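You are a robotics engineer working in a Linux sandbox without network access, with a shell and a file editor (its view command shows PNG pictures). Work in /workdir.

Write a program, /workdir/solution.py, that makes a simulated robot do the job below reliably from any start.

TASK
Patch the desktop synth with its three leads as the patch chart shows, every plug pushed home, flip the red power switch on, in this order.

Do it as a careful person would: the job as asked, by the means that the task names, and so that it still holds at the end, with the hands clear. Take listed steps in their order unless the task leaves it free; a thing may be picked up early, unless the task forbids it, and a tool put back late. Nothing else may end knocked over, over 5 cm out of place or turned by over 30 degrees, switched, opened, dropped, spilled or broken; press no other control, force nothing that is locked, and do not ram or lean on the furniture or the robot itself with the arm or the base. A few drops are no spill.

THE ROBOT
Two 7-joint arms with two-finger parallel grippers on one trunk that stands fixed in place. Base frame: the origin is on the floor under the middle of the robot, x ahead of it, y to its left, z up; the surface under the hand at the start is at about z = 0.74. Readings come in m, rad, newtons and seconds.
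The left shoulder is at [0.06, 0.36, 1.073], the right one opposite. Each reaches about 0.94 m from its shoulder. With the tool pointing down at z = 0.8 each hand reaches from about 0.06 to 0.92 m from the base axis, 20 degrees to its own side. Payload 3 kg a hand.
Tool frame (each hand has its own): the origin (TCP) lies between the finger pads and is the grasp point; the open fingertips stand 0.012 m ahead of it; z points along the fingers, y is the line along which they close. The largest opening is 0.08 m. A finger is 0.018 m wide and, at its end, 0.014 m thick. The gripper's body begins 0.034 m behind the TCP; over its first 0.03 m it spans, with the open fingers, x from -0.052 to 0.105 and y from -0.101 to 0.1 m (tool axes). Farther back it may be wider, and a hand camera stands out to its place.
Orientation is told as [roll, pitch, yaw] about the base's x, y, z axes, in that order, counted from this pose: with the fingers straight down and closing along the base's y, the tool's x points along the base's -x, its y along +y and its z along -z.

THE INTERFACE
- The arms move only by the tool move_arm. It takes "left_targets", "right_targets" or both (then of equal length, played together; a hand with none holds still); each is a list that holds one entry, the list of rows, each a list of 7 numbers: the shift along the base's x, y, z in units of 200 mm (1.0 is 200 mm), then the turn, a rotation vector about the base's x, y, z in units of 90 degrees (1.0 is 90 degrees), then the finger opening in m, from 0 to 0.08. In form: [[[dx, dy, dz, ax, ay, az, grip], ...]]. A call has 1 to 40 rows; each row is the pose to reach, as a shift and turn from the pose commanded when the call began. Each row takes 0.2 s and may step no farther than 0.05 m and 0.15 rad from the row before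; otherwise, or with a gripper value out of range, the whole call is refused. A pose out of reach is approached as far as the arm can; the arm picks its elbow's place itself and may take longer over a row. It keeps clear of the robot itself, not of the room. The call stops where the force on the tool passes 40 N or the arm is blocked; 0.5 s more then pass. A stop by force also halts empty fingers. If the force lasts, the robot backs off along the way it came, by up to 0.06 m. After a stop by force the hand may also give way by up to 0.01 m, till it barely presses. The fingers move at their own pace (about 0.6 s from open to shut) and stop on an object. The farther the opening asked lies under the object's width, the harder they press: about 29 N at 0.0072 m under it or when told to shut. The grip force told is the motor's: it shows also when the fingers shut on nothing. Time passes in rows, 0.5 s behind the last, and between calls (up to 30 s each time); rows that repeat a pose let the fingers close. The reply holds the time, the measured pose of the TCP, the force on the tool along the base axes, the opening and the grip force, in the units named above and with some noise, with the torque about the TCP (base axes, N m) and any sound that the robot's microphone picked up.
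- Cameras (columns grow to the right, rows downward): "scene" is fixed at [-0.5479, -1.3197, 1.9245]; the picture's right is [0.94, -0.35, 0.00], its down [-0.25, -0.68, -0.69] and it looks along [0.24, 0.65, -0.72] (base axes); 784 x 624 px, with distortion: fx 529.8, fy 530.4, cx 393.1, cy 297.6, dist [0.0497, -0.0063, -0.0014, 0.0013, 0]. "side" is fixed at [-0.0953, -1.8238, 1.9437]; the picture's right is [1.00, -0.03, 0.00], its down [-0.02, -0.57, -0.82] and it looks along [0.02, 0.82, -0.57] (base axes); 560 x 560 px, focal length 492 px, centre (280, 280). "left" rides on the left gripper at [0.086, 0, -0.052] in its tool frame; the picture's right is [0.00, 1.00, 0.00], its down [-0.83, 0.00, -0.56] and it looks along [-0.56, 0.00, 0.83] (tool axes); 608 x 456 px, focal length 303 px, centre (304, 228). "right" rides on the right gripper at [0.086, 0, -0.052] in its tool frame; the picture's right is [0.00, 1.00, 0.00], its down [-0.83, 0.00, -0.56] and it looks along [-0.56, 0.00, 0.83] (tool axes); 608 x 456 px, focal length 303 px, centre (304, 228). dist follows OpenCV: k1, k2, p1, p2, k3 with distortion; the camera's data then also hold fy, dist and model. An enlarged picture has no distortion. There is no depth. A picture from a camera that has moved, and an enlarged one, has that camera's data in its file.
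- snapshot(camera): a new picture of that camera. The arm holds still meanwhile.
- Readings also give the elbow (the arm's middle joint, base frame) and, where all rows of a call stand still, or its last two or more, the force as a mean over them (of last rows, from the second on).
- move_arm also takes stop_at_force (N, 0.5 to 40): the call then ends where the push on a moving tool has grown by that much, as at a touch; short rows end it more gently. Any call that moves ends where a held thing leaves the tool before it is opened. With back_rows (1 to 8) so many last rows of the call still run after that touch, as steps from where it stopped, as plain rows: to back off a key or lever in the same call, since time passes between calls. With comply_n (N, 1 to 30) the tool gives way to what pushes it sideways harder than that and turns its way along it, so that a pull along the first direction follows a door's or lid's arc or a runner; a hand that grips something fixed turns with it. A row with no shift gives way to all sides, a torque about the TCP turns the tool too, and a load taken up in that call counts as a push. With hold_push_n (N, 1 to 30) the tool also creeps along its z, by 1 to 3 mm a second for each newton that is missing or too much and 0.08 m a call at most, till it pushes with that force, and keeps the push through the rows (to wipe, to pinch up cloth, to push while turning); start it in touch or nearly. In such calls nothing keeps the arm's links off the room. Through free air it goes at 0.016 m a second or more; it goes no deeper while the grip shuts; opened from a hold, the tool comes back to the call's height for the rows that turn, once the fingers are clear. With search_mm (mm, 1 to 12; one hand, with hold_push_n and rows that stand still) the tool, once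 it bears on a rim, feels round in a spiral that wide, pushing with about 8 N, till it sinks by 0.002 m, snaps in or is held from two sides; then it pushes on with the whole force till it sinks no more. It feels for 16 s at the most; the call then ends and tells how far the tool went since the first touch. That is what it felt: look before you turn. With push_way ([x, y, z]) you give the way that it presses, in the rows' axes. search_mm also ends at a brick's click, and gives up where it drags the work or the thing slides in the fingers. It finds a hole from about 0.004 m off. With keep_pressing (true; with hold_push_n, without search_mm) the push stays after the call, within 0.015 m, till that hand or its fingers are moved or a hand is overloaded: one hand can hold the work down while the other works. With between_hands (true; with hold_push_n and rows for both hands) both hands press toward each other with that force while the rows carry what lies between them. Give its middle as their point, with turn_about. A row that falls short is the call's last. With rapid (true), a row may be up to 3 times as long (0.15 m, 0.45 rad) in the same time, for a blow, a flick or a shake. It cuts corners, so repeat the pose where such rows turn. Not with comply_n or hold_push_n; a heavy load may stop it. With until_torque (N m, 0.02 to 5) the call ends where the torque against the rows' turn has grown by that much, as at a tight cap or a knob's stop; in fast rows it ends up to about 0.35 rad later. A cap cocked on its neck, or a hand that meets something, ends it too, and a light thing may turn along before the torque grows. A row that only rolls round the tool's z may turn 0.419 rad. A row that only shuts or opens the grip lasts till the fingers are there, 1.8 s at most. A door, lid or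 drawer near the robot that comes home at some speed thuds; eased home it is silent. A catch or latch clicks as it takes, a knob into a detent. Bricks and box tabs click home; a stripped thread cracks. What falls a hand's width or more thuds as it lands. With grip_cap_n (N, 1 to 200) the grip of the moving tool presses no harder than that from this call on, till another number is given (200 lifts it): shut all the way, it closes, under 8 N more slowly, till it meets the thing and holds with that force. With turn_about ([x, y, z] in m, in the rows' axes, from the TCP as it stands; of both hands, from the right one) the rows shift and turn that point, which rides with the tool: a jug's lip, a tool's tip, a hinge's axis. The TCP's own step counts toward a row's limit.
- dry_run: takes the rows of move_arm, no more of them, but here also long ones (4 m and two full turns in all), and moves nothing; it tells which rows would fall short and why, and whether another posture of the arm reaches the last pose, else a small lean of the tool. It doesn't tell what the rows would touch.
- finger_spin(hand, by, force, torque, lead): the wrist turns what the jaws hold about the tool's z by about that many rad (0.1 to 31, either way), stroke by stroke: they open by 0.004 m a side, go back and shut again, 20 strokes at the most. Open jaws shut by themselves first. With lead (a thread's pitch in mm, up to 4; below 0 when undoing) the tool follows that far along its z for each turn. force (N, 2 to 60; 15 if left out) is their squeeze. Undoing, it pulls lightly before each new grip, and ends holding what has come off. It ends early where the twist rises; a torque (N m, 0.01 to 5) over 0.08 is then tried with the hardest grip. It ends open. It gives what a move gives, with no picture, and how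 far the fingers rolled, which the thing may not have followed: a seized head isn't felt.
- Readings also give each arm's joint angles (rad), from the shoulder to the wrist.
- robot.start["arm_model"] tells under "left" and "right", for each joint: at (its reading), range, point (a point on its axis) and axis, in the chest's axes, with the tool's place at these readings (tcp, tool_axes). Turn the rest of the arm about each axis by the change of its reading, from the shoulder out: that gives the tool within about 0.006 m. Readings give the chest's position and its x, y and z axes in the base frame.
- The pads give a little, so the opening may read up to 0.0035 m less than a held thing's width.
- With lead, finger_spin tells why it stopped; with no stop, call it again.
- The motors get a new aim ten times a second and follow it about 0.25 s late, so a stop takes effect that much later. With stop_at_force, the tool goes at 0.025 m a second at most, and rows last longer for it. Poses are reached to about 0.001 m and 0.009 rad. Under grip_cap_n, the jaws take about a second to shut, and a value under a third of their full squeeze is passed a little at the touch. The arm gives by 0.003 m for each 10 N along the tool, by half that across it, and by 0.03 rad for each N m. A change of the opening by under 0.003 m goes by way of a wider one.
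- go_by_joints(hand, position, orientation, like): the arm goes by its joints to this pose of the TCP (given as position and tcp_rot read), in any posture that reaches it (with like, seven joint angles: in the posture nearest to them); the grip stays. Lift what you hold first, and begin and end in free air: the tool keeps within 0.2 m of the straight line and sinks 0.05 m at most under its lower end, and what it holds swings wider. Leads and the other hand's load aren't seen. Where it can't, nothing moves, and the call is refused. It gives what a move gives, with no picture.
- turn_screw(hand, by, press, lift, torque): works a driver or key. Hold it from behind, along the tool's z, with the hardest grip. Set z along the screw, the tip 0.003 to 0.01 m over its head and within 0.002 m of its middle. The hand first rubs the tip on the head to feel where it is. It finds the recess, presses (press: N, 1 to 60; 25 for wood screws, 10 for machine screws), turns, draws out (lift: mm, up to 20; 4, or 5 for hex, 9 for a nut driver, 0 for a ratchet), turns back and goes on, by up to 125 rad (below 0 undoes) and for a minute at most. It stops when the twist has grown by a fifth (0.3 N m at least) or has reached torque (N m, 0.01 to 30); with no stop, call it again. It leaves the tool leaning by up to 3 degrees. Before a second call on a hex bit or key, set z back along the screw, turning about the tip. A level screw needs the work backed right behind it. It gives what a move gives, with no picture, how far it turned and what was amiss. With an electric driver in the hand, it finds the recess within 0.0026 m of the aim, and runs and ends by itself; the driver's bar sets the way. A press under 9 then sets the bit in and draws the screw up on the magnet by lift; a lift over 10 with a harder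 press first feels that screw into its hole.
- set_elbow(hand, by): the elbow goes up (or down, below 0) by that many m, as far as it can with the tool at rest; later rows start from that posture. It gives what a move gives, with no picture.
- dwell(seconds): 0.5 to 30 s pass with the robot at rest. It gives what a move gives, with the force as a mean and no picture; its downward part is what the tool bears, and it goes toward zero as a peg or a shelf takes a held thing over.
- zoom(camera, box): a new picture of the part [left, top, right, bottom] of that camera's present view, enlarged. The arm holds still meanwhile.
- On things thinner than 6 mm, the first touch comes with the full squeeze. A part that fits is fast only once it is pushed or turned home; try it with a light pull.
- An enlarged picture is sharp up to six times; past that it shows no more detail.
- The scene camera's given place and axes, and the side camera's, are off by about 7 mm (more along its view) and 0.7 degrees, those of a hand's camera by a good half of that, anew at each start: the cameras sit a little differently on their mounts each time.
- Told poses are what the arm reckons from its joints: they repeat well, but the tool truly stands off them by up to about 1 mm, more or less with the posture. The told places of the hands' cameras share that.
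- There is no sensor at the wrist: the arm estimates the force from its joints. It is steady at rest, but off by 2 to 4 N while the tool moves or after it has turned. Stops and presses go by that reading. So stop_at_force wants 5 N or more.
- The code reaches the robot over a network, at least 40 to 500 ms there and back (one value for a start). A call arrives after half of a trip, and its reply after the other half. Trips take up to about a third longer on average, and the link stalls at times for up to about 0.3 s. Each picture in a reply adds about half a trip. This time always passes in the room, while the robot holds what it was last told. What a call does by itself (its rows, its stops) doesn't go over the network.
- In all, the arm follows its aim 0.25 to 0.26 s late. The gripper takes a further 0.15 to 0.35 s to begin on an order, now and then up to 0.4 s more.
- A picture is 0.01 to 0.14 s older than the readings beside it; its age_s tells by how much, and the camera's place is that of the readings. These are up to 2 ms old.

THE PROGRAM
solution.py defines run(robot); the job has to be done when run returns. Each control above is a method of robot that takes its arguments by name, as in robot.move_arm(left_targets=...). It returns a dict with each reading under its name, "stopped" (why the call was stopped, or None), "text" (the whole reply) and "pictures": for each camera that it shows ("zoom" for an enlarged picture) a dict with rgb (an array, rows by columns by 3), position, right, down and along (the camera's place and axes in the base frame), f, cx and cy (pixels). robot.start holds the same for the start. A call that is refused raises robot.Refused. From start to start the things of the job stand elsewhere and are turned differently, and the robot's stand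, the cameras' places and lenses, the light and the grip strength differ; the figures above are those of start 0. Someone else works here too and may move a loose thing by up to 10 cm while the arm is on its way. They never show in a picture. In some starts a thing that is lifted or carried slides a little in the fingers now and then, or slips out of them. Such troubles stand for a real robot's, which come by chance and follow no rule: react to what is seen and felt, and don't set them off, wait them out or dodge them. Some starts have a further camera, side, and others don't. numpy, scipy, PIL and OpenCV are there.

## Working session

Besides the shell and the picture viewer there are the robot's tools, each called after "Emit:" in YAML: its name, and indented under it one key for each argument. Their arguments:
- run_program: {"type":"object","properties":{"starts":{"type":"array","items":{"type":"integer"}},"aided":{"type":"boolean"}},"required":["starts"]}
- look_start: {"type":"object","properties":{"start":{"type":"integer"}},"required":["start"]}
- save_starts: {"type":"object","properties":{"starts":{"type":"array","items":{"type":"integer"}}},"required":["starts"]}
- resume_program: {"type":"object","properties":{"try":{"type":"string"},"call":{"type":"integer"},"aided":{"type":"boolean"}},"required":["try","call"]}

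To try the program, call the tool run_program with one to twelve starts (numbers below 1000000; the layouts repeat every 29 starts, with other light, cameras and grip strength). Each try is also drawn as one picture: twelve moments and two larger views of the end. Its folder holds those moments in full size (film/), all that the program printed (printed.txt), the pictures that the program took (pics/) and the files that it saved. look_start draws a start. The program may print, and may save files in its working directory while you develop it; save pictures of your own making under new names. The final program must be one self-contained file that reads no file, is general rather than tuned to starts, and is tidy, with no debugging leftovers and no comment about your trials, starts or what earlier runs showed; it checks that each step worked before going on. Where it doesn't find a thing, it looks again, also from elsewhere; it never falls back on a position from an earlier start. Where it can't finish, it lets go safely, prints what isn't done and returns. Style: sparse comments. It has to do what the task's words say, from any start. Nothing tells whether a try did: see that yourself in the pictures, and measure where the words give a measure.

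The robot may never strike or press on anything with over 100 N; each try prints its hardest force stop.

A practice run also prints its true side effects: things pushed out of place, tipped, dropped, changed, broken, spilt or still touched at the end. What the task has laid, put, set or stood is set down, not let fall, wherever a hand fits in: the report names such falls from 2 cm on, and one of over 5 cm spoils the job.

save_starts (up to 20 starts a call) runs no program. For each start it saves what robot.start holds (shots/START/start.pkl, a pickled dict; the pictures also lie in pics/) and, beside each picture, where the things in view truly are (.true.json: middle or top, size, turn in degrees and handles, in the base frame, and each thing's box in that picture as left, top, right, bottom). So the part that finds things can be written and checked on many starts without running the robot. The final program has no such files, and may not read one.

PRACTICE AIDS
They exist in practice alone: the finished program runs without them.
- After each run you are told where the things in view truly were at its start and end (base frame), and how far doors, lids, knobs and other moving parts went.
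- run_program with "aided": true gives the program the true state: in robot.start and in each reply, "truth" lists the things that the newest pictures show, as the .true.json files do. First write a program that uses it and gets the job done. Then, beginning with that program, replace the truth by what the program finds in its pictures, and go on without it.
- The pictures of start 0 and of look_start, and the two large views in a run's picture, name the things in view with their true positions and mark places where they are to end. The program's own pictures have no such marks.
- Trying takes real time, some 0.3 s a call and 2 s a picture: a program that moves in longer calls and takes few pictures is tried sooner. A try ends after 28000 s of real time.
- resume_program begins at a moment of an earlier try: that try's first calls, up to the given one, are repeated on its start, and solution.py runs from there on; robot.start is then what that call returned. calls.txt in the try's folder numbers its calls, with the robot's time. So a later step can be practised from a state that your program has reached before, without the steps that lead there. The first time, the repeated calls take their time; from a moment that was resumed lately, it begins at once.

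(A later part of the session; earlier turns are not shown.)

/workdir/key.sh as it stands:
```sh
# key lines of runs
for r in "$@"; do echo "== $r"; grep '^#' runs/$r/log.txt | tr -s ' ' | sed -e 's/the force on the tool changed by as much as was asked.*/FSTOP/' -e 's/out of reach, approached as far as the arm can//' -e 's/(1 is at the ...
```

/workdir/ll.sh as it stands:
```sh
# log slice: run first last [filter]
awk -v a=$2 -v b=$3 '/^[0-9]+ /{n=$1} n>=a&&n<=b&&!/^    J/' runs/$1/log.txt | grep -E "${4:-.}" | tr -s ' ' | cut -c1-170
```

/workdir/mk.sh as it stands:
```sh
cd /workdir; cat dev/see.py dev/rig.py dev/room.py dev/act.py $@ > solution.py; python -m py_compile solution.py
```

```bash
cd /workdir; sh ll.sh 011_start3 205 240 | grep -v ' T ' ; sh key.sh 011_start3 | tail -n +6
```

```text
206 t446 FIRST<study r [ 499.7 -279.7 950.6] [ -0.2 -28.4 90.2] F [2.3, -0.3, -0.9] w79.4
207 snapshot left FIRST<study
208 snapshot right FIRST<study
209 t451 withdraw<FIRST l [532.3 -24.6 853.9] [ -0.3 -20.9 -58.2] F [3.9, -2.7, -1.6] w51.0
# 209 withdraw<FIRST !! ["stopped in row 19 (left hand): the force on the tool changed by as much as was asked; the commanded pose now lies on the row's line, as far alon
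210 t452 withdraw<FIRST l [529.7 -25.5 841. ] [ 0.1 -22.1 -58.4] F [1.2, -2.4, 0.3] w50.8
211 t454 withdraw<FIRST l [532. -24.4 854.7] [ 0.1 -20.6 -58.4] F [6.3, 0.3, -3.0] w51.0
# 211 withdraw<FIRST !! ["stopped in row 5 (left hand): the force on the tool changed by as much as was asked; the commanded pose now lies on the row's line, as far along
212 t455 withdraw<FIRST l [529.6 -25.6 841.7] [ 0.1 -21.4 -58.4] F [2.8, 0.6, -0.9] w50.8
213 snapshot left withdraw<FIRST
214 snapshot right withdraw<FIRST
215 t459 withdraw<FIRST l [587.8 -29.9 790.9] [ 0.1 -29.6 -58.9] F [0.8, 1.1, -1.0] w50.5
216 t461 withdraw<FIRST l [609.1 -16.4 790.2] [ 0. -29.6 -58.9] F [-0.2, -1.1, -1.4] w50.5
217 snapshot left withdraw<FIRST
218 snapshot right withdraw<FIRST
219 t469 withdraw<FIRST l [608.8 -16.5 961.1] [ -0.1 -9.7 -58.9] F [-1.2, 1.6, 1.1] w50.5
220 snapshot left withdraw<FIRST
221 snapshot right withdraw<FIRST
222 t473 clear_hands<survey l [ 512.7 219.3 1120.5] [ 0. 10.5 -0.3] F [-2.4, -0.2, 1.0] w79.9
222 t473 clear_hands<survey r [ 514.7 -220.2 1120.5] [-0.1 10.4 -0.1] F [2.3, -2.7, -0.5] w79.4
223 snapshot left survey<patch
224 snapshot right survey<patch
225 zoom left inspect<stray_lead
# 225 t473 inspect yellow -> yellow ['P[-153, 281, 7]88/0'] cable21
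226 zoom right inspect<patch
# 226 t473 inspect purple -> purple ['P[-154, -81, 7]141/0'] cable20
# 226 t473 best_grasp -> G(right P[-154, -81, 7]141/0 skew0 lean30 op28 c0.3)
227 t479 fly<straddle l [ 420.1 549.7 1100.2] [-0.4 0.1 0. ] F [-1.4, 1.3, 1.1] w79.9
227 t479 fly<straddle r [576.2 -41. 929.6] [ 0.2 -30.2 137.4] F [3.5, -1.7, -0.8] w28.4
228 t484 straddle<pick r [575.3 -40.9 830.2] [ 0.2 -30.3 137.2] F [1.5, 1.3, 0.0] w28.4
229 zoom right straddle<pick
230 t488 straddle<pick r [576.5 -40.8 772.9] [ -0.3 -29.8 137.4] F [1.5, -0.9, 3.9] w28.6
231 t491 straddle<pick r [577.7 -40.7 761.7] [ -0.9 -29.6 137.6] F [2.6, 0.3, 0.2] w28.4
# 231 straddle<pick !! ["stopped in row 11 (right hand): the force on the tool changed by as much as was asked; the commanded pose now lies on the row's line, as far alon
232 t492 let_go<straddle r [576.7 -41. 761.9] [ -0.7 -29.8 137.4] F [3.1, 0.1, -0.1] w28.6
233 t493 let_go<straddle r [574.7 -40.4 773.4] [ -0.4 -29.9 137.4] F [0.0, 1.2, -2.2] w28.4
234 t494 let_go<straddle r [574.7 -40.3 773.6] [ -0.4 -29.9 137.4] F [-0.5, 0.9, -2.8] w40.2
235 t503 withdraw<let_go r [575. -40.4 958.1] [ -0.4 -29.9 137.4] F [1.8, 0.0, -1.2] w40.2
# 235 SETBACK the hand met something straddle<pick
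236 t507 clear_hands<survey l [ 425.4 159.4 1120.5] [-0.5 10.1 0.1] F [0.9, 0.3, 0.9] w79.9
236 t507 clear_hands<survey r [ 422.8 -159.7 1118.4] [ 0.5 9.8 -0.2] F [-0.8, -1.1, 2.7] w79.9
237 snapshot left survey<patch
238 snapshot right survey<patch
239 zoom left inspect<stray_lead
# 239 t507 inspect yellow -> yellow ['P[-152, 281, 7]88/0'] cable23
240 zoom right inspect<patch
# 240 t507 inspect purple -> purple ['P[-155, -85, 7]144/-0'] cable22
# 240 t507 best_grasp -> G(right P[-155, -85, 7]144/-0 skew0 lean18 op28 c0.5)
226 t473 best_grasp -> G(right P[-154, -81, 7]141/0 skew0 lean30 op28 c0.3)
231 straddle<pick !! ["stopped in row 11 (right hand): FSTOP
235 SETBACK the hand met something straddle<pick
239 t507 inspect yellow -> yellow ['P[-152, 281, 7]88/0'] cable23
240 t507 inspect purple -> purple ['P[-155, -85, 7]144/-0'] cable22
240 t507 best_grasp -> G(right P[-155, -85, 7]144/-0 skew0 lean18 op28 c0.5)
245 straddle<pick !! ["stopped in row 11 (right hand): FSTOP
262 push<insert !! ["stopped in row 7 (right hand): FSTOP
265 push<insert !! ["stopped in row 4 (right hand): FSTOP
268 push<insert !! ['heard: snap', "stopped in row 9 (right hand): FSTOP
279 t589 inspect yellow -> yellow ['P[-154, 281, 7]88/0'] cable23
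279 t589 best_grasp -> G(right P[-154, 281, 7]88/0 skew0 lean30 op28 c0.4)
300 push<insert !! ["stopped in row 7 (right hand): FSTOP
334 out  -0.0009 -0.0008 0.0000 0.0054 -0.0002 -0.0004 -0.0005 -0.0006 inf 0.0053 -0.0004 -0.0004 -0.0011 -0.0006 -0.0000 0.0053 -0.0002 -0.0004 -0.00
344 push<press_home !! ["stopped in row 3 (right hand): FSTOP
348 SETBACK the plug doesn't go home in FILTER CUTOFF press_home
359 out  -0.0013 -0.0009 0.0001 -0.0002 -0.0003 -0.0004 -0.0005 -0.0003 0.0003 -0.0004 -0.0004 -0.0005
366 push<press_home !! ["stopped in row 3 (right hand): FSTOP
369 push<press_home !! ["stopped in row 2 (right hand): FSTOP
374 push<press_home !! ["stopped in row 3 (right hand): FSTOP
378 SETBACK the plug doesn't go home in FILTER CUTOFF press_home
389 out  -0.0010 -0.0008 -0.0001 -0.0002 -0.0003 -0.0004 -0.0007 -0.0006 0.0003 -0.0003 -0.0004 -0.0005
396 push<press_home !! ["stopped in row 3 (right hand): FSTOP
399 push<press_home !! ["stopped in row 3 (right hand): FSTOP
404 push<press_home !! ["stopped in row 3 (right hand): FSTOP
408 SETBACK the plug doesn't go home in FILTER CUTOFF press_home
419 out  -0.0007 -0.0009 0.0002 -0.0001 -0.0001 -0.0004 -0.0012 -0.0007 0.0002 -0.0001 -0.0003 -0.0004
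431 switch_on !! ['heard: click', "stopped in row 1 (right hand): FSTOP
```

```bash
cd /workdir && sh mk.sh dev/hook.py && cp dev/act.py dev/act_012.py
```

```text
(no output)
```

Emit:
run_program:
  starts: [3,9,6,7,8,12,13]
  aided: true

```text
start 3: the program ran to its end; ended at 840 s after 361 calls; force stops 0; side effects: none; picture: runs/012_start3/film.png
truly, at the start (base frame, m): yellow synth lead middle [0.614, -0.259, 0.743]; yellow synth plug middle [0.712, -0.202, 0.747], turned -60.0 degrees; yellow synth plug middle [0.733, -0.238, 0.747], turned -60.0 degrees; green synth lead middle [0.608, -0.085, 0.743]; green synth plug middle [0.533, 0.007, 0.747], turned 29.0 degrees; green synth plug middle [0.569, 0.028, 0.747], turned 29.0 degrees; purple synth lead middle [0.791, 0.228, 0.743]; purple synth plug middle [0.883, 0.304, 0.747], turned -60.0 degrees; purple synth plug middle [0.904, 0.268, 0.747], turned -60.0 degrees; red power switch middle [0.762, -0.07, 0.856], turned to -14.0 degrees (shut -14.0, open 14.0); thumb nut middle [0.656, -0.437, 0.892], turned -90.0 degrees; desktop synth tune knob middle [0.802, 0.146, 0.861], turned to -20.0 degrees (shut -140.0, open 140.0); valve guard middle [0.656, -0.505, 0.859], turned -90.0 degrees; desktop synth speed knob middle [0.798, 0.091, 0.86], turned to 40.0 degrees (shut -140.0, open 140.0); valve middle [0.656, -0.479, 0.828], turned -90.0 degrees; desktop synth volume knob middle [0.794, 0.036, 0.86], turned to -60.0 degrees (shut -140.0, open 140.0)
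truly, at the end (base frame, m): yellow synth lead middle [0.626, 0.063, 0.777]; yellow synth plug middle [0.718, -0.015, 0.814], turned -95.0 degrees; yellow synth plug middle [0.729, 0.137, 0.774], turned -94.0 degrees; green synth lead middle [0.608, 0.017, 0.776]; green synth plug middle [0.724, 0.077, 0.774], turned -94.0 degrees; green synth plug middle [0.715, -0.05, 0.814], turned -95.0 degrees; purple synth lead middle [0.609, -0.009, 0.783]; purple synth plug middle [0.712, -0.081, 0.774], turned -95.0 degrees; purple synth plug middle [0.723, 0.047, 0.814], turned 85.0 degrees; red power switch middle [0.764, -0.069, 0.856], turned to 13.9 degrees (shut -14.0, open 14.0); thumb nut middle [0.656, -0.437, 0.892], turned -90.0 degrees; desktop synth tune knob middle [0.805, 0.146, 0.86], turned to -20.0 degrees (shut -140.0, open 140.0); valve guard middle [0.656, -0.505, 0.859], turned -90.0 degrees; desktop synth speed knob middle [0.8, 0.091, 0.86], turned to 40.0 degrees (shut -140.0, open 140.0); valve middle [0.656, -0.479, 0.828], turned -90.0 degrees; scrap tray middle [0.67, -0.325, 0.754], turned -88.0 degrees
truly, parts that move: red power switch turns from -14 (shut) to 14 (open) degrees: -14 at the start, -14 to 13.9 on the way, 13.9 at the end; desktop synth tune knob turns from -140 (shut) to 140 (open) degrees: -20 at the start, -20 to -20 on the way, -20 at the end; desktop synth speed knob turns from -140 (shut) to 140 (open) degrees: 40 at the start, 40 to 40 on the way, 40 at the end; desktop synth volume knob turns from -140 (shut) to 140 (open) degrees: -60 at the start, -60 to -60 on the way, -60 at the end; desktop synth cutoff knob turns from -140 (shut) to 140 (open) degrees: 75 at the start, 75 to 75 on the way, 75 at the end

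start 9: the program ran to its end; ended at 842 s after 375 calls; force stops 1, the hardest at 40 N; side effects: none; picture: runs/012_start9/film.png
truly, at the start (base frame, m): yellow synth lead middle [0.654, -0.315, 0.743]; yellow synth plug middle [0.742, -0.272, 0.747], turned -49.0 degrees; yellow synth plug middle [0.77, -0.303, 0.747], turned -49.0 degrees; green synth lead middle [0.66, -0.159, 0.743]; green synth plug middle [0.588, -0.064, 0.747], turned 27.0 degrees; green synth plug middle [0.625, -0.045, 0.747], turned 27.0 degrees; purple synth lead middle [0.617, 0.219, 0.743]; purple synth plug middle [0.73, 0.255, 0.747], turned -83.0 degrees; purple synth plug middle [0.735, 0.213, 0.747], turned -83.0 degrees; red power switch middle [0.724, -0.122, 0.857], turned to -14.0 degrees (shut -14.0, open 14.0); thumb nut middle [0.606, -0.487, 0.892], turned -90.0 degrees; desktop synth tune knob middle [0.784, 0.089, 0.86], turned to -20.0 degrees (shut -140.0, open 140.0); desktop synth speed knob middle [0.775, 0.035, 0.86], turned to 40.0 degrees (shut -140.0, open 140.0); desktop synth cutoff knob middle [0.758, -0.071, 0.86], turned to 75.0 degrees (shut -140.0, open 140.0); desktop synth volume knob middle [0.766, -0.02, 0.86], turned to -60.0 degrees (shut -140.0, open 140.0)
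truly, at the end (base frame, m): yellow synth lead middle [0.603, 0.022, 0.792]; yellow synth plug middle [0.687, -0.066, 0.814], turned -99.0 degrees; yellow synth plug middle [0.71, 0.084, 0.774], turned -98.0 degrees; green synth lead middle [0.601, -0.047, 0.781]; green synth plug middle [0.681, -0.101, 0.814], turned -99.0 degrees; green synth plug middle [0.7, 0.025, 0.774], turned -98.0 degrees; purple synth lead middle [0.589, -0.046, 0.775]; purple synth plug middle [0.676, -0.131, 0.774], turned -100.0 degrees; purple synth plug middle [0.696, -0.005, 0.814], turned -98.0 degrees; red power switch middle [0.729, -0.124, 0.856], turned to 13.7 degrees (shut -14.0, open 14.0); thumb nut middle [0.606, -0.487, 0.892], turned -90.0 degrees; desktop synth cutoff knob middle [0.761, -0.072, 0.86], turned to 75.0 degrees (shut -140.0, open 140.0); desktop synth tune knob middle [0.786, 0.088, 0.86], turned to -20.0 degrees (shut -140.0, open 140.0); scrap tray middle [0.621, -0.383, 0.754], turned -92.0 degrees; desktop synth volume knob middle [0.769, -0.021, 0.86], turned to -60.0 degrees (shut -140.0, open 140.0); desktop synth speed knob middle [0.778, 0.034, 0.86], turned to 40.0 degrees (shut -140.0, open 140.0)
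truly, parts that move: red power switch turns from -14 (shut) to 14 (open) degrees: -14 at the start, -14 to 14 on the way, 13.7 at the end; desktop synth tune knob turns from -140 (shut) to 140 (open) degrees: -20 at the start, -20 to -20 on the way, -20 at the end; desktop synth speed knob turns from -140 (shut) to 140 (open) degrees: 40 at the start, 40 to 40 on the way, 40 at the end; desktop synth cutoff knob turns from -140 (shut) to 140 (open) degrees: 75 at the start, 75 to 75 on the way, 75 at the end; desktop synth volume knob turns from -140 (shut) to 140 (open) degrees: -60 at the start, -60 to -60 on the way, -60 at the end

start 6: the program ran to its end; ended at 692 s after 300 calls; force stops 0; side effects: none; picture: runs/012_start6/film.png
truly, at the start (base frame, m): yellow synth lead middle [0.6, -0.224, 0.743]; yellow synth plug middle [0.719, -0.228, 0.747], turned -102.0 degrees; yellow synth plug middle [0.71, -0.269, 0.747], turned -102.0 degrees; green synth lead middle [0.614, -0.098, 0.743]; green synth plug middle [0.585, 0.018, 0.747], turned 4.0 degrees; green synth plug middle [0.627, 0.02, 0.747], turned 4.0 degrees; purple synth lead middle [0.678, 0.249, 0.743]; purple synth plug middle [0.796, 0.262, 0.747], turned -94.0 degrees; purple synth plug middle [0.793, 0.22, 0.747], turned -94.0 degrees; red power switch middle [0.732, -0.111, 0.856], turned to -14.0 degrees (shut -14.0, open 14.0); thumb nut middle [0.656, -0.487, 0.892], turned -90.0 degrees; desktop synth cutoff knob middle [0.771, -0.064, 0.86], turned to 75.0 degrees (shut -140.0, open 140.0); valve guard middle [0.656, -0.555, 0.859], turned -90.0 degrees; scrap tray middle [0.67, -0.375, 0.754], turned -88.0 degrees; valve middle [0.656, -0.529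, 0.828], turned -90.0 degrees; desktop synth tune knob middle [0.814, 0.092, 0.86], turned to -20.0 degrees (shut -140.0, open 140.0)
truly, at the end (base frame, m): yellow synth lead middle [0.624, 0.045, 0.775]; yellow synth plug middle [0.698, -0.05, 0.814], turned -106.0 degrees; yellow synth plug middle [0.739, 0.097, 0.774], turned -105.0 degrees; green synth lead middle [0.599, 0.009, 0.775]; green synth plug middle [0.723, 0.04, 0.774], turned -105.0 degrees; green synth plug middle [0.688, -0.083, 0.814], turned -106.0 degrees; purple synth lead middle [0.603, -0.021, 0.773]; purple synth plug middle [0.68, -0.113, 0.774], turned -106.0 degrees; purple synth plug middle [0.715, 0.011, 0.814], turned -105.0 degrees; red power switch middle [0.733, -0.112, 0.856], turned to 14.0 degrees (shut -14.0, open 14.0); thumb nut middle [0.656, -0.487, 0.892], turned -90.0 degrees; desktop synth cutoff knob middle [0.771, -0.064, 0.86], turned to 75.0 degrees (shut -140.0, open 140.0); desktop synth tune knob middle [0.814, 0.092, 0.86], turned to -20.0 degrees (shut -140.0, open 140.0); desktop synth speed knob middle [0.8, 0.039, 0.86], turned to 40.0 degrees (shut -140.0, open 140.0); desktop synth volume knob middle [0.785, -0.014, 0.86], turned to -60.0 degrees (shut -140.0, open 140.0); scrap tray middle [0.67, -0.375, 0.754], turned -88.0 degrees
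truly, parts that move: red power switch turns from -14 (shut) to 14 (open) degrees: -14 at the start, -14 to 14 on the way, 14 at the end; desktop synth cutoff knob turns from -140 (shut) to 140 (open) degrees: 75 at the start, 75 to 75 on the way, 75 at the end; desktop synth tune knob turns from -140 (shut) to 140 (open) degrees: -20 at the start, -20 to -20 on the way, -20 at the end; desktop synth speed knob turns from -140 (shut) to 140 (open) degrees: 40 at the start, 40 to 40 on the way, 40 at the end; desktop synth volume knob turns from -140 (shut) to 140 (open) degrees: -60 at the start, -60 to -60 on the way, -60 at the end

start 7: the program ran to its end; ended at 1121 s after 476 calls; force stops 1, the hardest at 40 N; side effects: none; picture: runs/012_start7/film.png
truly, at the start (base frame, m): yellow synth lead middle [0.712, -0.129, 0.743]; yellow synth plug middle [0.831, -0.143, 0.747], turned -107.0 degrees; yellow synth plug middle [0.818, -0.183, 0.747], turned -107.0 degrees; green synth lead middle [0.645, 0.025, 0.743]; green synth plug middle [0.574, 0.12, 0.747], turned 26.0 degrees; green synth plug middle [0.612, 0.139, 0.747], turned 26.0 degrees; purple synth lead middle [0.543, 0.357, 0.743]; purple synth plug middle [0.656, 0.319, 0.747], turned -119.0 degrees; purple synth plug middle [0.636, 0.282, 0.747], turned -119.0 degrees; red power switch middle [0.798, -0.044, 0.856], turned to -14.0 degrees (shut -14.0, open 14.0); thumb nut middle [0.656, -0.387, 0.892], turned -90.0 degrees; valve guard middle [0.656, -0.455, 0.859], turned -90.0 degrees; valve middle [0.656, -0.429, 0.828], turned -90.0 degrees; thumb nut middle [0.656, -0.523, 0.892], turned -90.0 degrees; desktop synth tune knob middle [0.788, 0.175, 0.86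], turned to -20.0 degrees (shut -140.0, open 140.0); milky valve middle [0.656, -0.481, 0.828], turned -90.0 degrees
truly, at the end (base frame, m): yellow synth lead middle [0.625, 0.05, 0.774]; yellow synth plug middle [0.718, 0.149, 0.774], turned -81.0 degrees; yellow synth plug middle [0.742, -0.002, 0.814], turned -82.0 degrees; green synth lead middle [0.628, 0.01, 0.773]; green synth plug middle [0.727, 0.089, 0.774], turned -81.0 degrees; green synth plug middle [0.747, -0.037, 0.814], turned -81.0 degrees; purple synth lead middle [0.643, -0.016, 0.774]; purple synth plug middle [0.752, -0.067, 0.774], turned -82.0 degrees; purple synth plug middle [0.732, 0.059, 0.814], turned -80.0 degrees; red power switch middle [0.799, -0.044, 0.856], turned to 14.0 degrees (shut -14.0, open 14.0); thumb nut middle [0.656, -0.387, 0.892], turned -90.0 degrees; desktop synth tune knob middle [0.789, 0.175, 0.86], turned to -20.0 degrees (shut -140.0, open 140.0); valve guard middle [0.656, -0.455, 0.859], turned -90.0 degrees; desktop synth speed knob middle [0.797, 0.121, 0.86], turned to 40.0 degrees (shut -140.0, open 140.0); valve middle [0.656, -0.429, 0.828], turned -90.0 degrees
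truly, parts that move: red power switch turns from -14 (shut) to 14 (open) degrees: -14 at the start, -14 to 14 on the way, 14 at the end; desktop synth tune knob turns from -140 (shut) to 140 (open) degrees: -20 at the start, -20 to -20 on the way, -20 at the end; desktop synth speed knob turns from -140 (shut) to 140 (open) degrees: 40 at the start, 40 to 40 on the way, 40 at the end; desktop synth volume knob turns from -140 (shut) to 140 (open) degrees: -60 at the start, -60 to -60 on the way, -60 at the end; desktop synth cutoff knob turns from -140 (shut) to 140 (open) degrees: 75 at the start, 75 to 75 on the way, 75 at the end; preamp gain knob turns from -140 (shut) to 140 (open) degrees: -140 at the start, -140 to -140 on the way, -140 at the end

start 8: the program ran to its end; ended at 885 s after 377 calls; force stops 1, the hardest at 49 N; side effects: none; picture: runs/012_start8/film.png
truly, at the start (base frame, m): yellow synth lead middle [0.69, -0.257, 0.743]; yellow synth plug middle [0.785, -0.205, 0.747], turned -55.0 degrees; yellow synth plug middle [0.809, -0.239, 0.747], turned -55.0 degrees; green synth lead middle [0.557, -0.062, 0.743]; green synth plug middle [0.557, 0.057, 0.747], turned -10.0 degrees; green synth plug middle [0.598, 0.049, 0.747], turned -10.0 degrees; purple synth lead middle [0.656, 0.243, 0.743]; purple synth plug middle [0.775, 0.253, 0.747], turned -96.0 degrees; purple synth plug middle [0.771, 0.211, 0.747], turned -96.0 degrees; red power switch middle [0.765, -0.096, 0.856], turned to -14.0 degrees (shut -14.0, open 14.0); thumb nut middle [0.656, -0.437, 0.892], turned -90.0 degrees; desktop synth tune knob middle [0.774, 0.124, 0.86], turned to -20.0 degrees (shut -140.0, open 140.0); desktop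 synth speed knob middle [0.778, 0.069, 0.86], turned to 40.0 degrees (shut -140.0, open 140.0); desktop synth volume knob middle [0.782, 0.014, 0.86], turned to -60.0 degrees (shut -140.0, open 140.0); valve guard middle [0.656, -0.505, 0.859], turned -90.0 degrees; desktop synth cutoff knob middle [0.785, -0.038, 0.86], turned to 75.0 degrees (shut -140.0, open 140.0)
truly, at the end (base frame, m): yellow synth lead middle [0.614, 0.014, 0.793]; yellow synth plug middle [0.712, -0.049, 0.814], turned -86.0 degrees; yellow synth plug middle [0.701, 0.103, 0.774], turned -86.0 degrees; green synth lead middle [0.599, -0.028, 0.776]; green synth plug middle [0.705, 0.043, 0.774], turned -86.0 degrees; green synth plug middle [0.715, -0.084, 0.814], turned -85.0 degrees; purple synth lead middle [0.612, -0.055, 0.774]; purple synth plug middle [0.717, -0.115, 0.774], turned -87.0 degrees; purple synth plug middle [0.707, 0.013, 0.814], turned -85.0 degrees; red power switch middle [0.766, -0.096, 0.856], turned to 14.0 degrees (shut -14.0, open 14.0); thumb nut middle [0.656, -0.437, 0.892], turned -90.0 degrees; desktop synth tune knob middle [0.774, 0.124, 0.86], turned to -20.0 degrees (shut -140.0, open 140.0); valve guard middle [0.656, -0.505, 0.859], turned -90.0 degrees; desktop synth speed knob middle [0.778, 0.069, 0.86], turned to 40.0 degrees (shut -140.0, open 140.0); valve middle [0.656, -0.479, 0.828], turned -90.0 degrees; scrap tray middle [0.671, -0.325, 0.754], turned -88.0 degrees
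truly, parts that move: red power switch turns from -14 (shut) to 14 (open) degrees: -14 at the start, -14 to 14 on the way, 14 at the end; desktop synth tune knob turns from -140 (shut) to 140 (open) degrees: -20 at the start, -20 to -20 on the way, -20 at the end; desktop synth speed knob turns from -140 (shut) to 140 (open) degrees: 40 at the start, 40 to 40 on the way, 40 at the end; desktop synth volume knob turns from -140 (shut) to 140 (open) degrees: -60 at the start, -60 to -60 on the way, -60 at the end; desktop synth cutoff knob turns from -140 (shut) to 140 (open) degrees: 75 at the start, 75 to 75 on the way, 75 at the end

start 12: the program ran to its end; ended at 639 s after 285 calls; force stops 0; side effects: none; picture: runs/012_start12/film.png
truly, at the start (base frame, m): yellow synth lead middle [0.608, -0.234, 0.743]; yellow synth plug middle [0.721, -0.196, 0.747], turned -82.0 degrees; yellow synth plug middle [0.727, -0.237, 0.747], turned -82.0 degrees; green synth lead middle [0.63, 0.003, 0.743]; green synth plug middle [0.607, 0.119, 0.747], turned 1.0 degrees; green synth plug middle [0.649, 0.12, 0.747], turned 1.0 degrees; purple synth lead middle [0.759, 0.303, 0.743]; purple synth plug middle [0.877, 0.291, 0.747], turned -106.0 degrees; purple synth plug middle [0.866, 0.251, 0.747], turned -106.0 degrees; red power switch middle [0.809, -0.06, 0.856], turned to -14.0 degrees (shut -14.0, open 14.0); thumb nut middle [0.656, -0.437, 0.892], turned -90.0 degrees; valve guard middle [0.656, -0.505, 0.859], turned -90.0 degrees; valve middle [0.656, -0.479, 0.828], turned -90.0 degrees; thumb nut middle [0.656, -0.573, 0.892], turned -90.0 degrees; scrap tray middle [0.67, -0.325, 0.754], turned -88.0 degrees; milky valve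 middle [0.656, -0.531, 0.828], turned -90.0 degrees
truly, at the end (base frame, m): yellow synth lead middle [0.674, 0.073, 0.775]; yellow synth plug middle [0.764, -0.006, 0.814], turned -96.0 degrees; yellow synth plug middle [0.777, 0.146, 0.774], turned -94.0 degrees; green synth lead middle [0.656, 0.033, 0.776]; green synth plug middle [0.772, 0.086, 0.774], turned -95.0 degrees; green synth plug middle [0.761, -0.041, 0.814], turned -95.0 degrees; purple synth lead middle [0.665, 0.004, 0.773]; purple synth plug middle [0.758, -0.072, 0.774], turned -95.0 degrees; purple synth plug middle [0.77, 0.056, 0.814], turned -95.0 degrees; red power switch middle [0.81, -0.06, 0.856], turned to 13.6 degrees (shut -14.0, open 14.0); thumb nut middle [0.656, -0.437, 0.892], turned -90.0 degrees; valve guard middle [0.656, -0.505, 0.859], turned -90.0 degrees; desktop synth tune knob middle [0.853, 0.155, 0.86], turned to -20.0 degrees (shut -140.0, open 140.0); valve middle [0.656, -0.479, 0.828], turned -90.0 degrees; scrap tray middle [0.67, -0.325, 0.754], turned -88.0 degrees; desktop synth speed knob middle [0.848, 0.1, 0.86], turned to 40.0 degrees (shut -140.0, open 140.0)
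truly, parts that move: red power switch turns from -14 (shut) to 14 (open) degrees: -14 at the start, -14 to 13.6 on the way, 13.6 at the end; desktop synth tune knob turns from -140 (shut) to 140 (open) degrees: -20 at the start, -20 to -20 on the way, -20 at the end; desktop synth speed knob turns from -140 (shut) to 140 (open) degrees: 40 at the start, 40 to 40 on the way, 40 at the end; desktop synth volume knob turns from -140 (shut) to 140 (open) degrees: -60 at the start, -60 to -60 on the way, -60 at the end; desktop synth cutoff knob turns from -140 (shut) to 140 (open) degrees: 75 at the start, 75 to 75 on the way, 75 at the end; preamp gain knob turns from -140 (shut) to 140 (open) degrees: -140 at the start, -140 to -140 on the way, -140 at the end

start 13: the program ran to its end; ended at 660 s after 309 calls; force stops 0; side effects: none; picture: runs/012_start13/film.png
truly, at the start (base frame, m): yellow synth lead middle [0.596, -0.098, 0.743]; yellow synth plug middle [0.715, -0.099, 0.747], turned -100.0 degrees; yellow synth plug middle [0.707, -0.14, 0.747], turned -100.0 degrees; green synth lead middle [0.665, 0.068, 0.743]; green synth plug middle [0.617, 0.177, 0.747], turned 14.0 degrees; green synth plug middle [0.658, 0.187, 0.747], turned 14.0 degrees; purple synth lead middle [0.586, 0.315, 0.743]; purple synth plug middle [0.693, 0.366, 0.747], turned -75.0 degrees; purple synth plug middle [0.705, 0.326, 0.747], turned -74.0 degrees; red power switch middle [0.746, -0.021, 0.856], turned to -14.0 degrees (shut -14.0, open 14.0); desktop synth tune knob middle [0.774, 0.197, 0.86], turned to -20.0 degrees (shut -140.0, open 140.0); desktop synth speed knob middle [0.773, 0.142, 0.86], turned to 40.0 degrees (shut -140.0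, open 140.0); thumb nut middle [0.606, -0.387, 0.892], turned -90.0 degrees; desktop synth volume knob middle [0.772, 0.087, 0.86], turned to -60.0 degrees (shut -140.0, open 140.0); desktop synth cutoff knob middle [0.772, 0.035, 0.86], turned to 75.0 degrees (shut -140.0, open 140.0)
truly, at the end (base frame, m): yellow synth lead middle [0.6, 0.104, 0.775]; yellow synth plug middle [0.697, 0.03, 0.814], turned -92.0 degrees; yellow synth plug middle [0.699, 0.182, 0.774], turned -90.0 degrees; green synth lead middle [0.586, 0.061, 0.775]; green synth plug middle [0.697, 0.123, 0.774], turned -91.0 degrees; green synth plug middle [0.697, -0.005, 0.814], turned -91.0 degrees; purple synth lead middle [0.598, 0.033, 0.773]; purple synth plug middle [0.696, -0.036, 0.774], turned -92.0 degrees; purple synth plug middle [0.698, 0.092, 0.814], turned -90.0 degrees; red power switch middle [0.747, -0.021, 0.856], turned to 13.9 degrees (shut -14.0, open 14.0); thumb nut middle [0.606, -0.387, 0.892], turned -90.0 degrees; valve guard middle [0.606, -0.455, 0.859], turned -90.0 degrees; valve middle [0.606, -0.429, 0.828], turned -90.0 degrees; scrap tray middle [0.62, -0.275, 0.754], turned -88.0 degrees
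truly, parts that move: red power switch turns from -14 (shut) to 14 (open) degrees: -14 at the start, -14 to 14 on the way, 13.9 at the end; desktop synth tune knob turns from -140 (shut) to 140 (open) degrees: -20 at the start, -20 to -20 on the way, -20 at the end; desktop synth speed knob turns from -140 (shut) to 140 (open) degrees: 40 at the start, 40 to 40 on the way, 40 at the end; desktop synth volume knob turns from -140 (shut) to 140 (open) degrees: -60 at the start, -60 to -60 on the way, -60 at the end; desktop synth cutoff knob turns from -140 (shut) to 140 (open) degrees: 75 at the start, 75 to 75 on the way, 75 at the end; preamp gain knob turns from -140 (shut) to 140 (open) degrees: -140 at the start, -140 to -140 on the way, -140 at the end
```

```bash
cd /workdir; sh key.sh 012_start7 012_start8 | grep -vE 'push<insert.*snap' | cut -c1-135
```

```text
== 012_start7
24 t40 inspect green -> green ['P[-151, 81, 7]108/-0', 'P[-111, 93, 7]108/-0'] cable19
56 t118 inspect yellow -> yellow ['P[33, -245, 6]-27/1', 'P[51, -207, 6]-26/1'] cable19
56 t118 best_grasp -> None
56 t118 best_grasp -> G(right R[-77, -197, 2]159/0 skew180 lean0 op20 c0.9)
56 t118 open_place OSC OUT -> [-238, -143, 12]-21
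64 pick<fetch !! ['stopped in row 1 (right hand): the force on the tool passed its limit at 40 N (the readings are from after the stop)
77 t173 inspect yellow -> yellow ['P[30, -243, 7]-28/1', 'P[49, -206, 7]-26/1'] cable22
77 t173 best_grasp -> None
77 t173 best_grasp -> G(right R[-49, -206, 3]159/-0 skew180 lean30 op20 c1.0)
77 t173 open_place OSC OUT -> [-197, -157, 16]-21
99 t231 inspect yellow -> yellow ['P[-107, -182, 7]-35/0', 'P[-118, -194, 7]-28/0'] cable18
99 t231 best_grasp -> None
99 t231 best_grasp -> G(right R[-163, -139, 2]141/-0 skew180 lean0 op20 c0.7)
99 t231 open_place OSC OUT -> [-254, -154, 12]-39
110 put_down<fetch !! ["stopped in row 11 (right hand): FSTOP
118 t279 inspect yellow -> yellow ['P[-201, -198, 7]-31/0', 'P[-192, -172, 7]-2/0'] cable18
118 t279 best_grasp -> None
118 t279 best_grasp -> G(right R[-247, -168, 3]159/-0 skew180 lean0 op20 c0.6)
118 t279 open_place OSC OUT -> [-310, -215, 12]-21
137 t324 inspect yellow -> yellow ['P[-268, -243, 8]-36/0', 'P[-257, -220, 7]-8/-0'] cable13
137 t324 best_grasp -> None
137 t324 best_grasp -> G(left R[-312, -211, 3]153/-0 skew180 lean0 op20 c0.7)
137 t324 open_place OSC OUT -> [-322, -272, 13]-27
156 t371 inspect yellow -> yellow ['P[-280, -304, 7]-40/-0', 'P[-267, -282, 7]-13/0'] cable12
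156 t371 best_grasp -> None
156 t371 best_grasp -> G(left R[-321, -268, 3]153/-0 skew180 lean0 op20 c0.7)
156 t371 open_place OSC OUT -> [-360, -322, 12]-27
171 SETBACK the yellow plug can't be got at patch
175 t419 inspect yellow -> yellow ['P[-305, -335, 7]-14/0', 'P[-318, -357, 7]-39/-0'] cable18
175 t419 best_grasp -> None
175 t419 best_grasp -> G(left R[-362, -320, 3]147/-0 skew180 lean30 op20 c1.0)
175 t419 open_place OSC OUT -> None
175 t419 resting_place yellow -> [-220, -270, 15]-33
194 t468 inspect yellow -> yellow ['P[-188, -307, 7]-64/1', 'P[-198, -325, 7]-50/1'] cable18
194 t468 best_grasp -> None
194 t468 best_grasp -> G(right R[-223, -296, 2]129/-0 skew180 lean0 op20 c0.5)
194 t468 open_place OSC OUT -> [-280, -314, 12]-51
199 straddle<pick !! ["stopped in row 7 (right hand): FSTOP
203 SETBACK the hand met something straddle<pick
207 t498 inspect yellow -> yellow ['P[-189, -307, 7]-64/0', 'P[-199, -325, 7]-50/0'] cable21
207 t498 best_grasp -> None
207 t498 best_grasp -> G(right R[-203, -275, 2]117/-0 skew180 lean0 op20 c0.5)
207 t498 open_place OSC OUT -> [-208, -159, 12]-63
226 t543 inspect yellow -> yellow ['P[-230, -238, 7]-61/0', 'P[-185, -195, 7]-52/0'] cable15
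249 push<insert !! ["stopped in row 7 (right hand): FSTOP
252 push<insert !! ["stopped in row 3 (right hand): FSTOP
264 t642 inspect purple -> purple ['P[-74, 244, 6]-38/-0', 'P[-48, 277, 6]-38/0'] cable21
289 push<insert !! ["stopped in row 7 (left hand): FSTOP
292 push<insert !! ["stopped in row 4 (left hand): FSTOP
295 push<insert !! ["stopped in row 5 (left hand): FSTOP
296 push<insert !! ["stopped in row 6 (left hand): FSTOP
305 SETBACK the synth isn't in sight locate_synth<survey
309 t759 inspect purple -> purple ['P[-155, -232, 7]-62/0'] cable20
310 t759 inspect yellow -> yellow ['P[-179, -4, 7]-80/0'] cable21
310 t759 stray_lead green -> yellow ['P[-179, -4, 7]-80/0'] cable21
310 t759 best_grasp -> G(right R[-186, 46, 2]99/-0 skew0 lean0 op20 c0.6)
310 t759 resting_place yellow -> [-160, 215, 12]99
315 straddle<pick !! ["stopped in row 11 (right hand): FSTOP
319 SETBACK the hand met something straddle<pick
323 t793 inspect green -> green ['P[-43, -6, 7]24/0'] cable21
323 t793 best_grasp -> G(right P[-43, -6, 7]24/0 skew-10 lean30 op32 c0.5)
353 SETBACK the synth isn't in sight locate_synth<survey
357 t863 inspect yellow -> yellow ['P[-178, -4, 7]-84/0'] cable21
357 t863 stray_lead purple -> yellow ['P[-178, -4, 7]-84/0'] cable21
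357 t863 best_grasp -> G(right P[-178, -4, 7]-84/0 skew180 lean0 op28 c0.0)
357 t863 resting_place yellow -> [-140, 185, 13]148
362 straddle<pick !! ["stopped in row 11 (right hand): FSTOP
376 t919 inspect purple -> purple ['P[-155, -231, 7]-63/0'] cable21
399 push<insert !! ["stopped in row 7 (left hand): FSTOP
412 SETBACK the synth isn't in sight locate_synth<survey
416 t1002 inspect yellow -> yellow ['P[-107, 109, 7]-0/0'] cable19
438 push<insert !! ["stopped in row 7 (right hand): FSTOP
441 push<insert !! ["stopped in row 3 (right hand): FSTOP
452 SETBACK the synth isn't in sight locate_synth<survey
457 out  -0.0017 -0.0017 -0.0015 0.0002 -0.0002 -0.0002
461 SETBACK the synth isn't in sight locate_synth<survey
472 switch_on !! ['heard: click']
== 012_start8
24 t40 inspect green -> green ['P[-116, 40, 7]76/1', 'P[-157, 50, 7]76/1'] cable20
46 push<insert !! ["stopped in row 7 (right hand): FSTOP
49 push<insert !! ["stopped in row 3 (right hand): FSTOP
61 t123 inspect yellow -> yellow ['P[46, -222, 6]31/1', 'P[68, -258, 6]32/0'] cable21
61 t123 best_grasp -> None
61 t123 best_grasp -> G(right P[68, -258, 6]32/0 skew0 lean0 op28 c0.0)
61 t123 open_place OSC OUT -> [-98, -213, 13]32
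74 put_down<fetch !! ["stopped in row 7 (right hand): FSTOP
82 t178 inspect yellow -> yellow ['P[-88, -207, 6]36/-0', 'P[-99, -233, 6]6/0'] cable17
82 t178 best_grasp -> G(right P[-99, -233, 6]6/0 skew10 lean30 op32 c0.5)
88 straddle<pick !! ["stopped in row 11 (right hand): FSTOP
93 SETBACK the yellow lead isn't in the fingers check_hold<pick
97 t216 inspect yellow -> yellow ['P[-80, -216, 6]17/-4', 'P[-98, -235, 6]-12/0'] cable18
97 t216 best_grasp -> G(right P[-98, -235, 6]-12/0 skew10 lean30 op32 c0.5)
102 straddle<pick !! ["stopped in row 11 (right hand): FSTOP
107 SETBACK the yellow lead isn't in the fingers check_hold<pick
111 t252 inspect yellow -> yellow ['P[-65, -234, 6]6/-4', 'P[-88, -248, 6]-19/0'] cable16
116 straddle<pick !! ["stopped in row 11 (right hand): FSTOP
117 pick<bring !! ['stopped in row 1 (right hand): the force on the tool passed its limit at 49 N (the readings are from after the stop
123 SETBACK the yellow lead isn't in the fingers check_hold<pick
127 t288 inspect yellow -> yellow ['P[-84, -256, 7]-34/0', 'P[-49, -230, 7]-1/-0'] cable16
160 t386 inspect purple -> purple ['P[67, 241, 7]-9/0', 'P[60, 200, 7]-9/0'] cable21
160 t386 best_grasp -> G(left P[67, 241, 7]-9/0 skew-30 lean30 op42 c1.6)
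185 push<insert !! ["stopped in row 7 (left hand): FSTOP
188 push<insert !! ["stopped in row 3 (left hand): FSTOP
191 push<insert !! ["stopped in row 5 (left hand): FSTOP
192 push<insert !! ["stopped in row 5 (left hand): FSTOP
193 push<insert !! ["stopped in row 6 (left hand): FSTOP
209 out  -0.0020 -0.0017 0.0049 -0.0019 -0.0020 0.0049
225 t555 inspect purple -> purple ['P[-157, -295, 7]-76/0'] cable21
226 t555 inspect yellow -> yellow ['P[-206, 16, 7]-87/-3'] cable21
226 t555 stray_lead green -> yellow ['P[-206, 16, 7]-87/-3'] cable21
226 t555 best_grasp -> G(right P[-206, 16, 7]-87/-3 skew180 lean0 op28 c0.0)
226 t555 resting_place yellow -> [-140, 215, 13]150
231 straddle<pick !! ["stopped in row 11 (right hand): FSTOP
246 t610 inspect purple -> purple ['P[-157, -294, 6]-76/0'] cable24
247 t610 inspect yellow -> yellow ['P[-143, 134, 6]-42/0'] cable20
248 t610 inspect green -> green ['P[-43, -38, 6]-24/1'] cable23
270 push<insert !! ["stopped in row 7 (right hand): FSTOP
283 t683 inspect yellow -> yellow ['P[-143, 134, 7]-42/0'] cable21
284 t683 inspect purple -> purple ['P[-157, -294, 6]-76/0'] cable22
305 push<insert !! ["stopped in row 7 (left hand): FSTOP
308 push<insert !! ["stopped in row 3 (left hand): FSTOP
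311 push<insert !! ["stopped in row 6 (left hand): FSTOP
321 t767 inspect yellow -> yellow ['P[-144, 134, 7]-42/0'] cable20
344 push<insert !! ["stopped in row 7 (left hand): FSTOP
347 push<insert !! ["stopped in row 3 (left hand): FSTOP
350 push<insert !! ["stopped in row 5 (left hand): FSTOP
361 out  -0.0020 -0.0017 -0.0018 -0.0000 -0.0002 -0.0004
373 switch_on !! ['heard: click']
```

```bash
cd /workdir && sh key.sh 012_start9 012_start3 | grep -vE 'push<insert.*snap' | cut -c1-135
```

```text
== 012_start9
24 t37 inspect green -> green ['P[-96, -81, 8]126/-0', 'P[-63, -56, 8]127/-0'] cable18
24 t37 pinch -> R[5, -140, 4]-180/-0
24 t37 best_grasp -> G(right R[30, -209, 5]45/-0 skew0 lean30 op20 c0.9)
51 t109 inspect green -> green ['P[-158, -31, 9]80/0', 'P[-132, -46, 9]98/0'] cable19
51 t109 best_grasp -> None
51 t109 best_grasp -> G(left P[-132, -46, 9]98/0 skew180 lean30 op28 c0.5)
51 t109 open_place LFO OUT -> [-182, -65, 18]-82
70 t153 inspect green -> green ['P[-163, -31, 9]65/1', 'P[-182, -53, 9]101/7'] cable19
79 bring<patch !! ["stopped in row 30 (right hand): FSTOP
95 push<insert !! ["stopped in row 7 (right hand): FSTOP
98 push<insert !! ["stopped in row 3 (right hand): FSTOP
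101 push<insert !! ["stopped in row 5 (right hand): FSTOP
102 push<insert !! ["stopped in row 8 (right hand): FSTOP
112 t238 inspect yellow -> yellow ['P[111, -287, 10]51/0', 'P[79, -260, 10]51/0'] cable20
112 t238 best_grasp -> G(right P[111, -287, 10]51/0 skew30 lean30 op42 c1.5)
149 t347 inspect purple -> purple ['P[-25, 261, 7]17/0', 'P[-13, 221, 7]17/0'] cable20
174 push<insert !! ["stopped in row 7 (left hand): FSTOP
177 push<insert !! ["stopped in row 3 (left hand): FSTOP
180 push<insert !! ["stopped in row 5 (left hand): FSTOP
190 t456 inspect purple -> purple ['P[-151, -273, 9]-70/0'] cable22
191 t456 inspect yellow -> yellow ['P[-240, 259, 7]147/-0'] cable22
192 t456 inspect green -> green ['P[-44, 66, 8]-18/0'] cable23
192 t456 best_grasp -> None
192 t456 best_grasp -> G(right R[-113, 84, 3]171/-0 skew180 lean0 op20 c0.7)
192 t456 resting_place green -> [-160, -55, 14]-9
198 pick<fetch !! ['stopped in row 1 (right hand): the force on the tool passed its limit at 40 N (the readings are from after the stop
211 t505 inspect purple -> purple ['P[-151, -273, 9]-71/0'] cable22
212 t505 inspect yellow -> yellow ['P[-240, 259, 7]147/-0'] cable21
213 t505 inspect green -> green ['P[-44, 68, 8]-19/0'] cable23
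213 t505 best_grasp -> None
213 t505 best_grasp -> G(left R[-115, 86, 3]171/-0 skew180 lean0 op20 c0.8)
213 t505 resting_place green -> [-160, -55, 14]-9
224 put_down<fetch !! ["stopped in row 11 (left hand): FSTOP
232 t555 inspect green -> green ['P[-109, -68, 8]-48/-5'] cable20
252 push<insert !! ["stopped in row 7 (left hand): FSTOP
255 push<insert !! ["stopped in row 3 (left hand): FSTOP
258 push<insert !! ["stopped in row 5 (left hand): FSTOP
259 push<insert !! ["stopped in row 7 (left hand): FSTOP
269 t624 inspect yellow -> yellow ['P[-239, 261, 7]147/-0'] cable21
270 t624 inspect purple -> purple ['P[-153, -272, 8]-71/0'] cable21
294 push<insert !! ["stopped in row 7 (left hand): FSTOP
297 push<insert !! ["stopped in row 3 (left hand): FSTOP
309 t706 inspect yellow -> yellow ['P[-239, 264, 6]147/0'] cable24
309 t706 best_grasp -> G(right P[-239, 264, 6]147/0 skew-10 lean30 op32 c0.9)
332 push<insert !! ["stopped in row 7 (right hand): FSTOP
335 push<insert !! ["stopped in row 3 (right hand): FSTOP
338 push<insert !! ["stopped in row 5 (right hand): FSTOP
357 out  0.0002 0.0001 0.0009 0.0009 0.0040 0.0003 -0.0001 -0.0011 0.0007 0.0007 -0.0001 0.0002
371 switch_on !! ['heard: click']
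== 012_start3
24 t38 inspect green -> green ['P[-152, -32, 7]123/0', 'P[-187, -55, 7]123/0'] cable19
56 t111 inspect yellow -> yellow ['P[-5, -250, 6]35/0', 'P[19, -284, 6]35/0'] cable20
56 t111 best_grasp -> None
56 t111 best_grasp -> G(right P[-5, -250, 6]35/0 skew0 lean0 op28 c0.2)
56 t111 open_place OSC OUT -> [-112, -216, 13]35
77 t164 inspect yellow -> yellow ['P[-101, -209, 6]38/0', 'P[-61, -294, 6]16/0'] cable20
77 t164 best_grasp -> None
77 t164 best_grasp -> G(right P[-101, -209, 6]38/0 skew0 lean0 op28 c0.5)
77 t164 open_place OSC OUT -> [-186, -185, 12]58
96 t209 inspect yellow -> yellow ['P[-178, -174, 6]56/0', 'P[-122, -282, 6]21/0'] cable21
121 push<insert !! ["stopped in row 7 (right hand): FSTOP
124 push<insert !! ["stopped in row 3 (right hand): FSTOP
136 t316 inspect purple -> purple ['P[123, 269, 7]34/0', 'P[147, 234, 7]34/0'] cable17
136 t316 pinch -> R[20, 149, 2]-180/-0
136 t316 best_grasp -> G(left R[84, 242, 2]29/0 skew205 lean0 op30 c2.8)
154 put_down<free !! ["stopped in row 11 (left hand): FSTOP
163 t398 inspect purple -> purple ['P[-170, 283, 7]57/0', 'P[57, 209, 7]17/0'] cable20
191 push<insert !! ["stopped in row 7 (left hand): FSTOP
204 t507 inspect purple -> purple ['P[-234, -131, 7]153/0'] cable20
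204 t507 stray_lead green -> purple ['P[-234, -131, 7]153/0'] cable20
204 t507 best_grasp -> G(right P[-234, -131, 7]153/0 skew180 lean0 op28 c0.0)
204 t507 resting_place purple -> [-160, -244, 13]-27
223 t553 inspect purple -> purple ['P[-172, -245, 7]-172/0'] cable23
224 t553 inspect yellow -> yellow ['P[-239, 268, 7]119/-0'] cable22
225 t553 inspect green -> green ['P[-45, -24, 7]-12/1'] cable22
245 push<insert !! ["stopped in row 7 (right hand): FSTOP
248 push<insert !! ["stopped in row 3 (right hand): FSTOP
260 t624 inspect yellow -> yellow ['P[-239, 268, 7]119/-0'] cable23
261 t624 inspect purple -> purple ['P[-171, -246, 7]-172/0'] cable23
261 t624 best_grasp -> G(right P[-171, -246, 7]-172/0 skew-20 lean30 op36 c1.6)
284 push<insert !! ["stopped in row 7 (right hand): FSTOP
287 push<insert !! ["stopped in row 4 (right hand): FSTOP
301 t710 inspect yellow -> yellow ['P[-240, 268, 8]119/0'] cable22
301 t710 best_grasp -> G(right P[-240, 268, 8]119/0 skew0 lean30 op28 c0.3)
322 push<insert !! ["stopped in row 6 (right hand): FSTOP
325 push<insert !! ["stopped in row 3 (right hand): FSTOP
346 out  0.0004 -0.0008 -0.0014 -0.0002 0.0033 -0.0002 0.0006 -0.0007 inf -0.0003 -0.0004 -0.0003
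357 switch_on !! ['heard: click']
```

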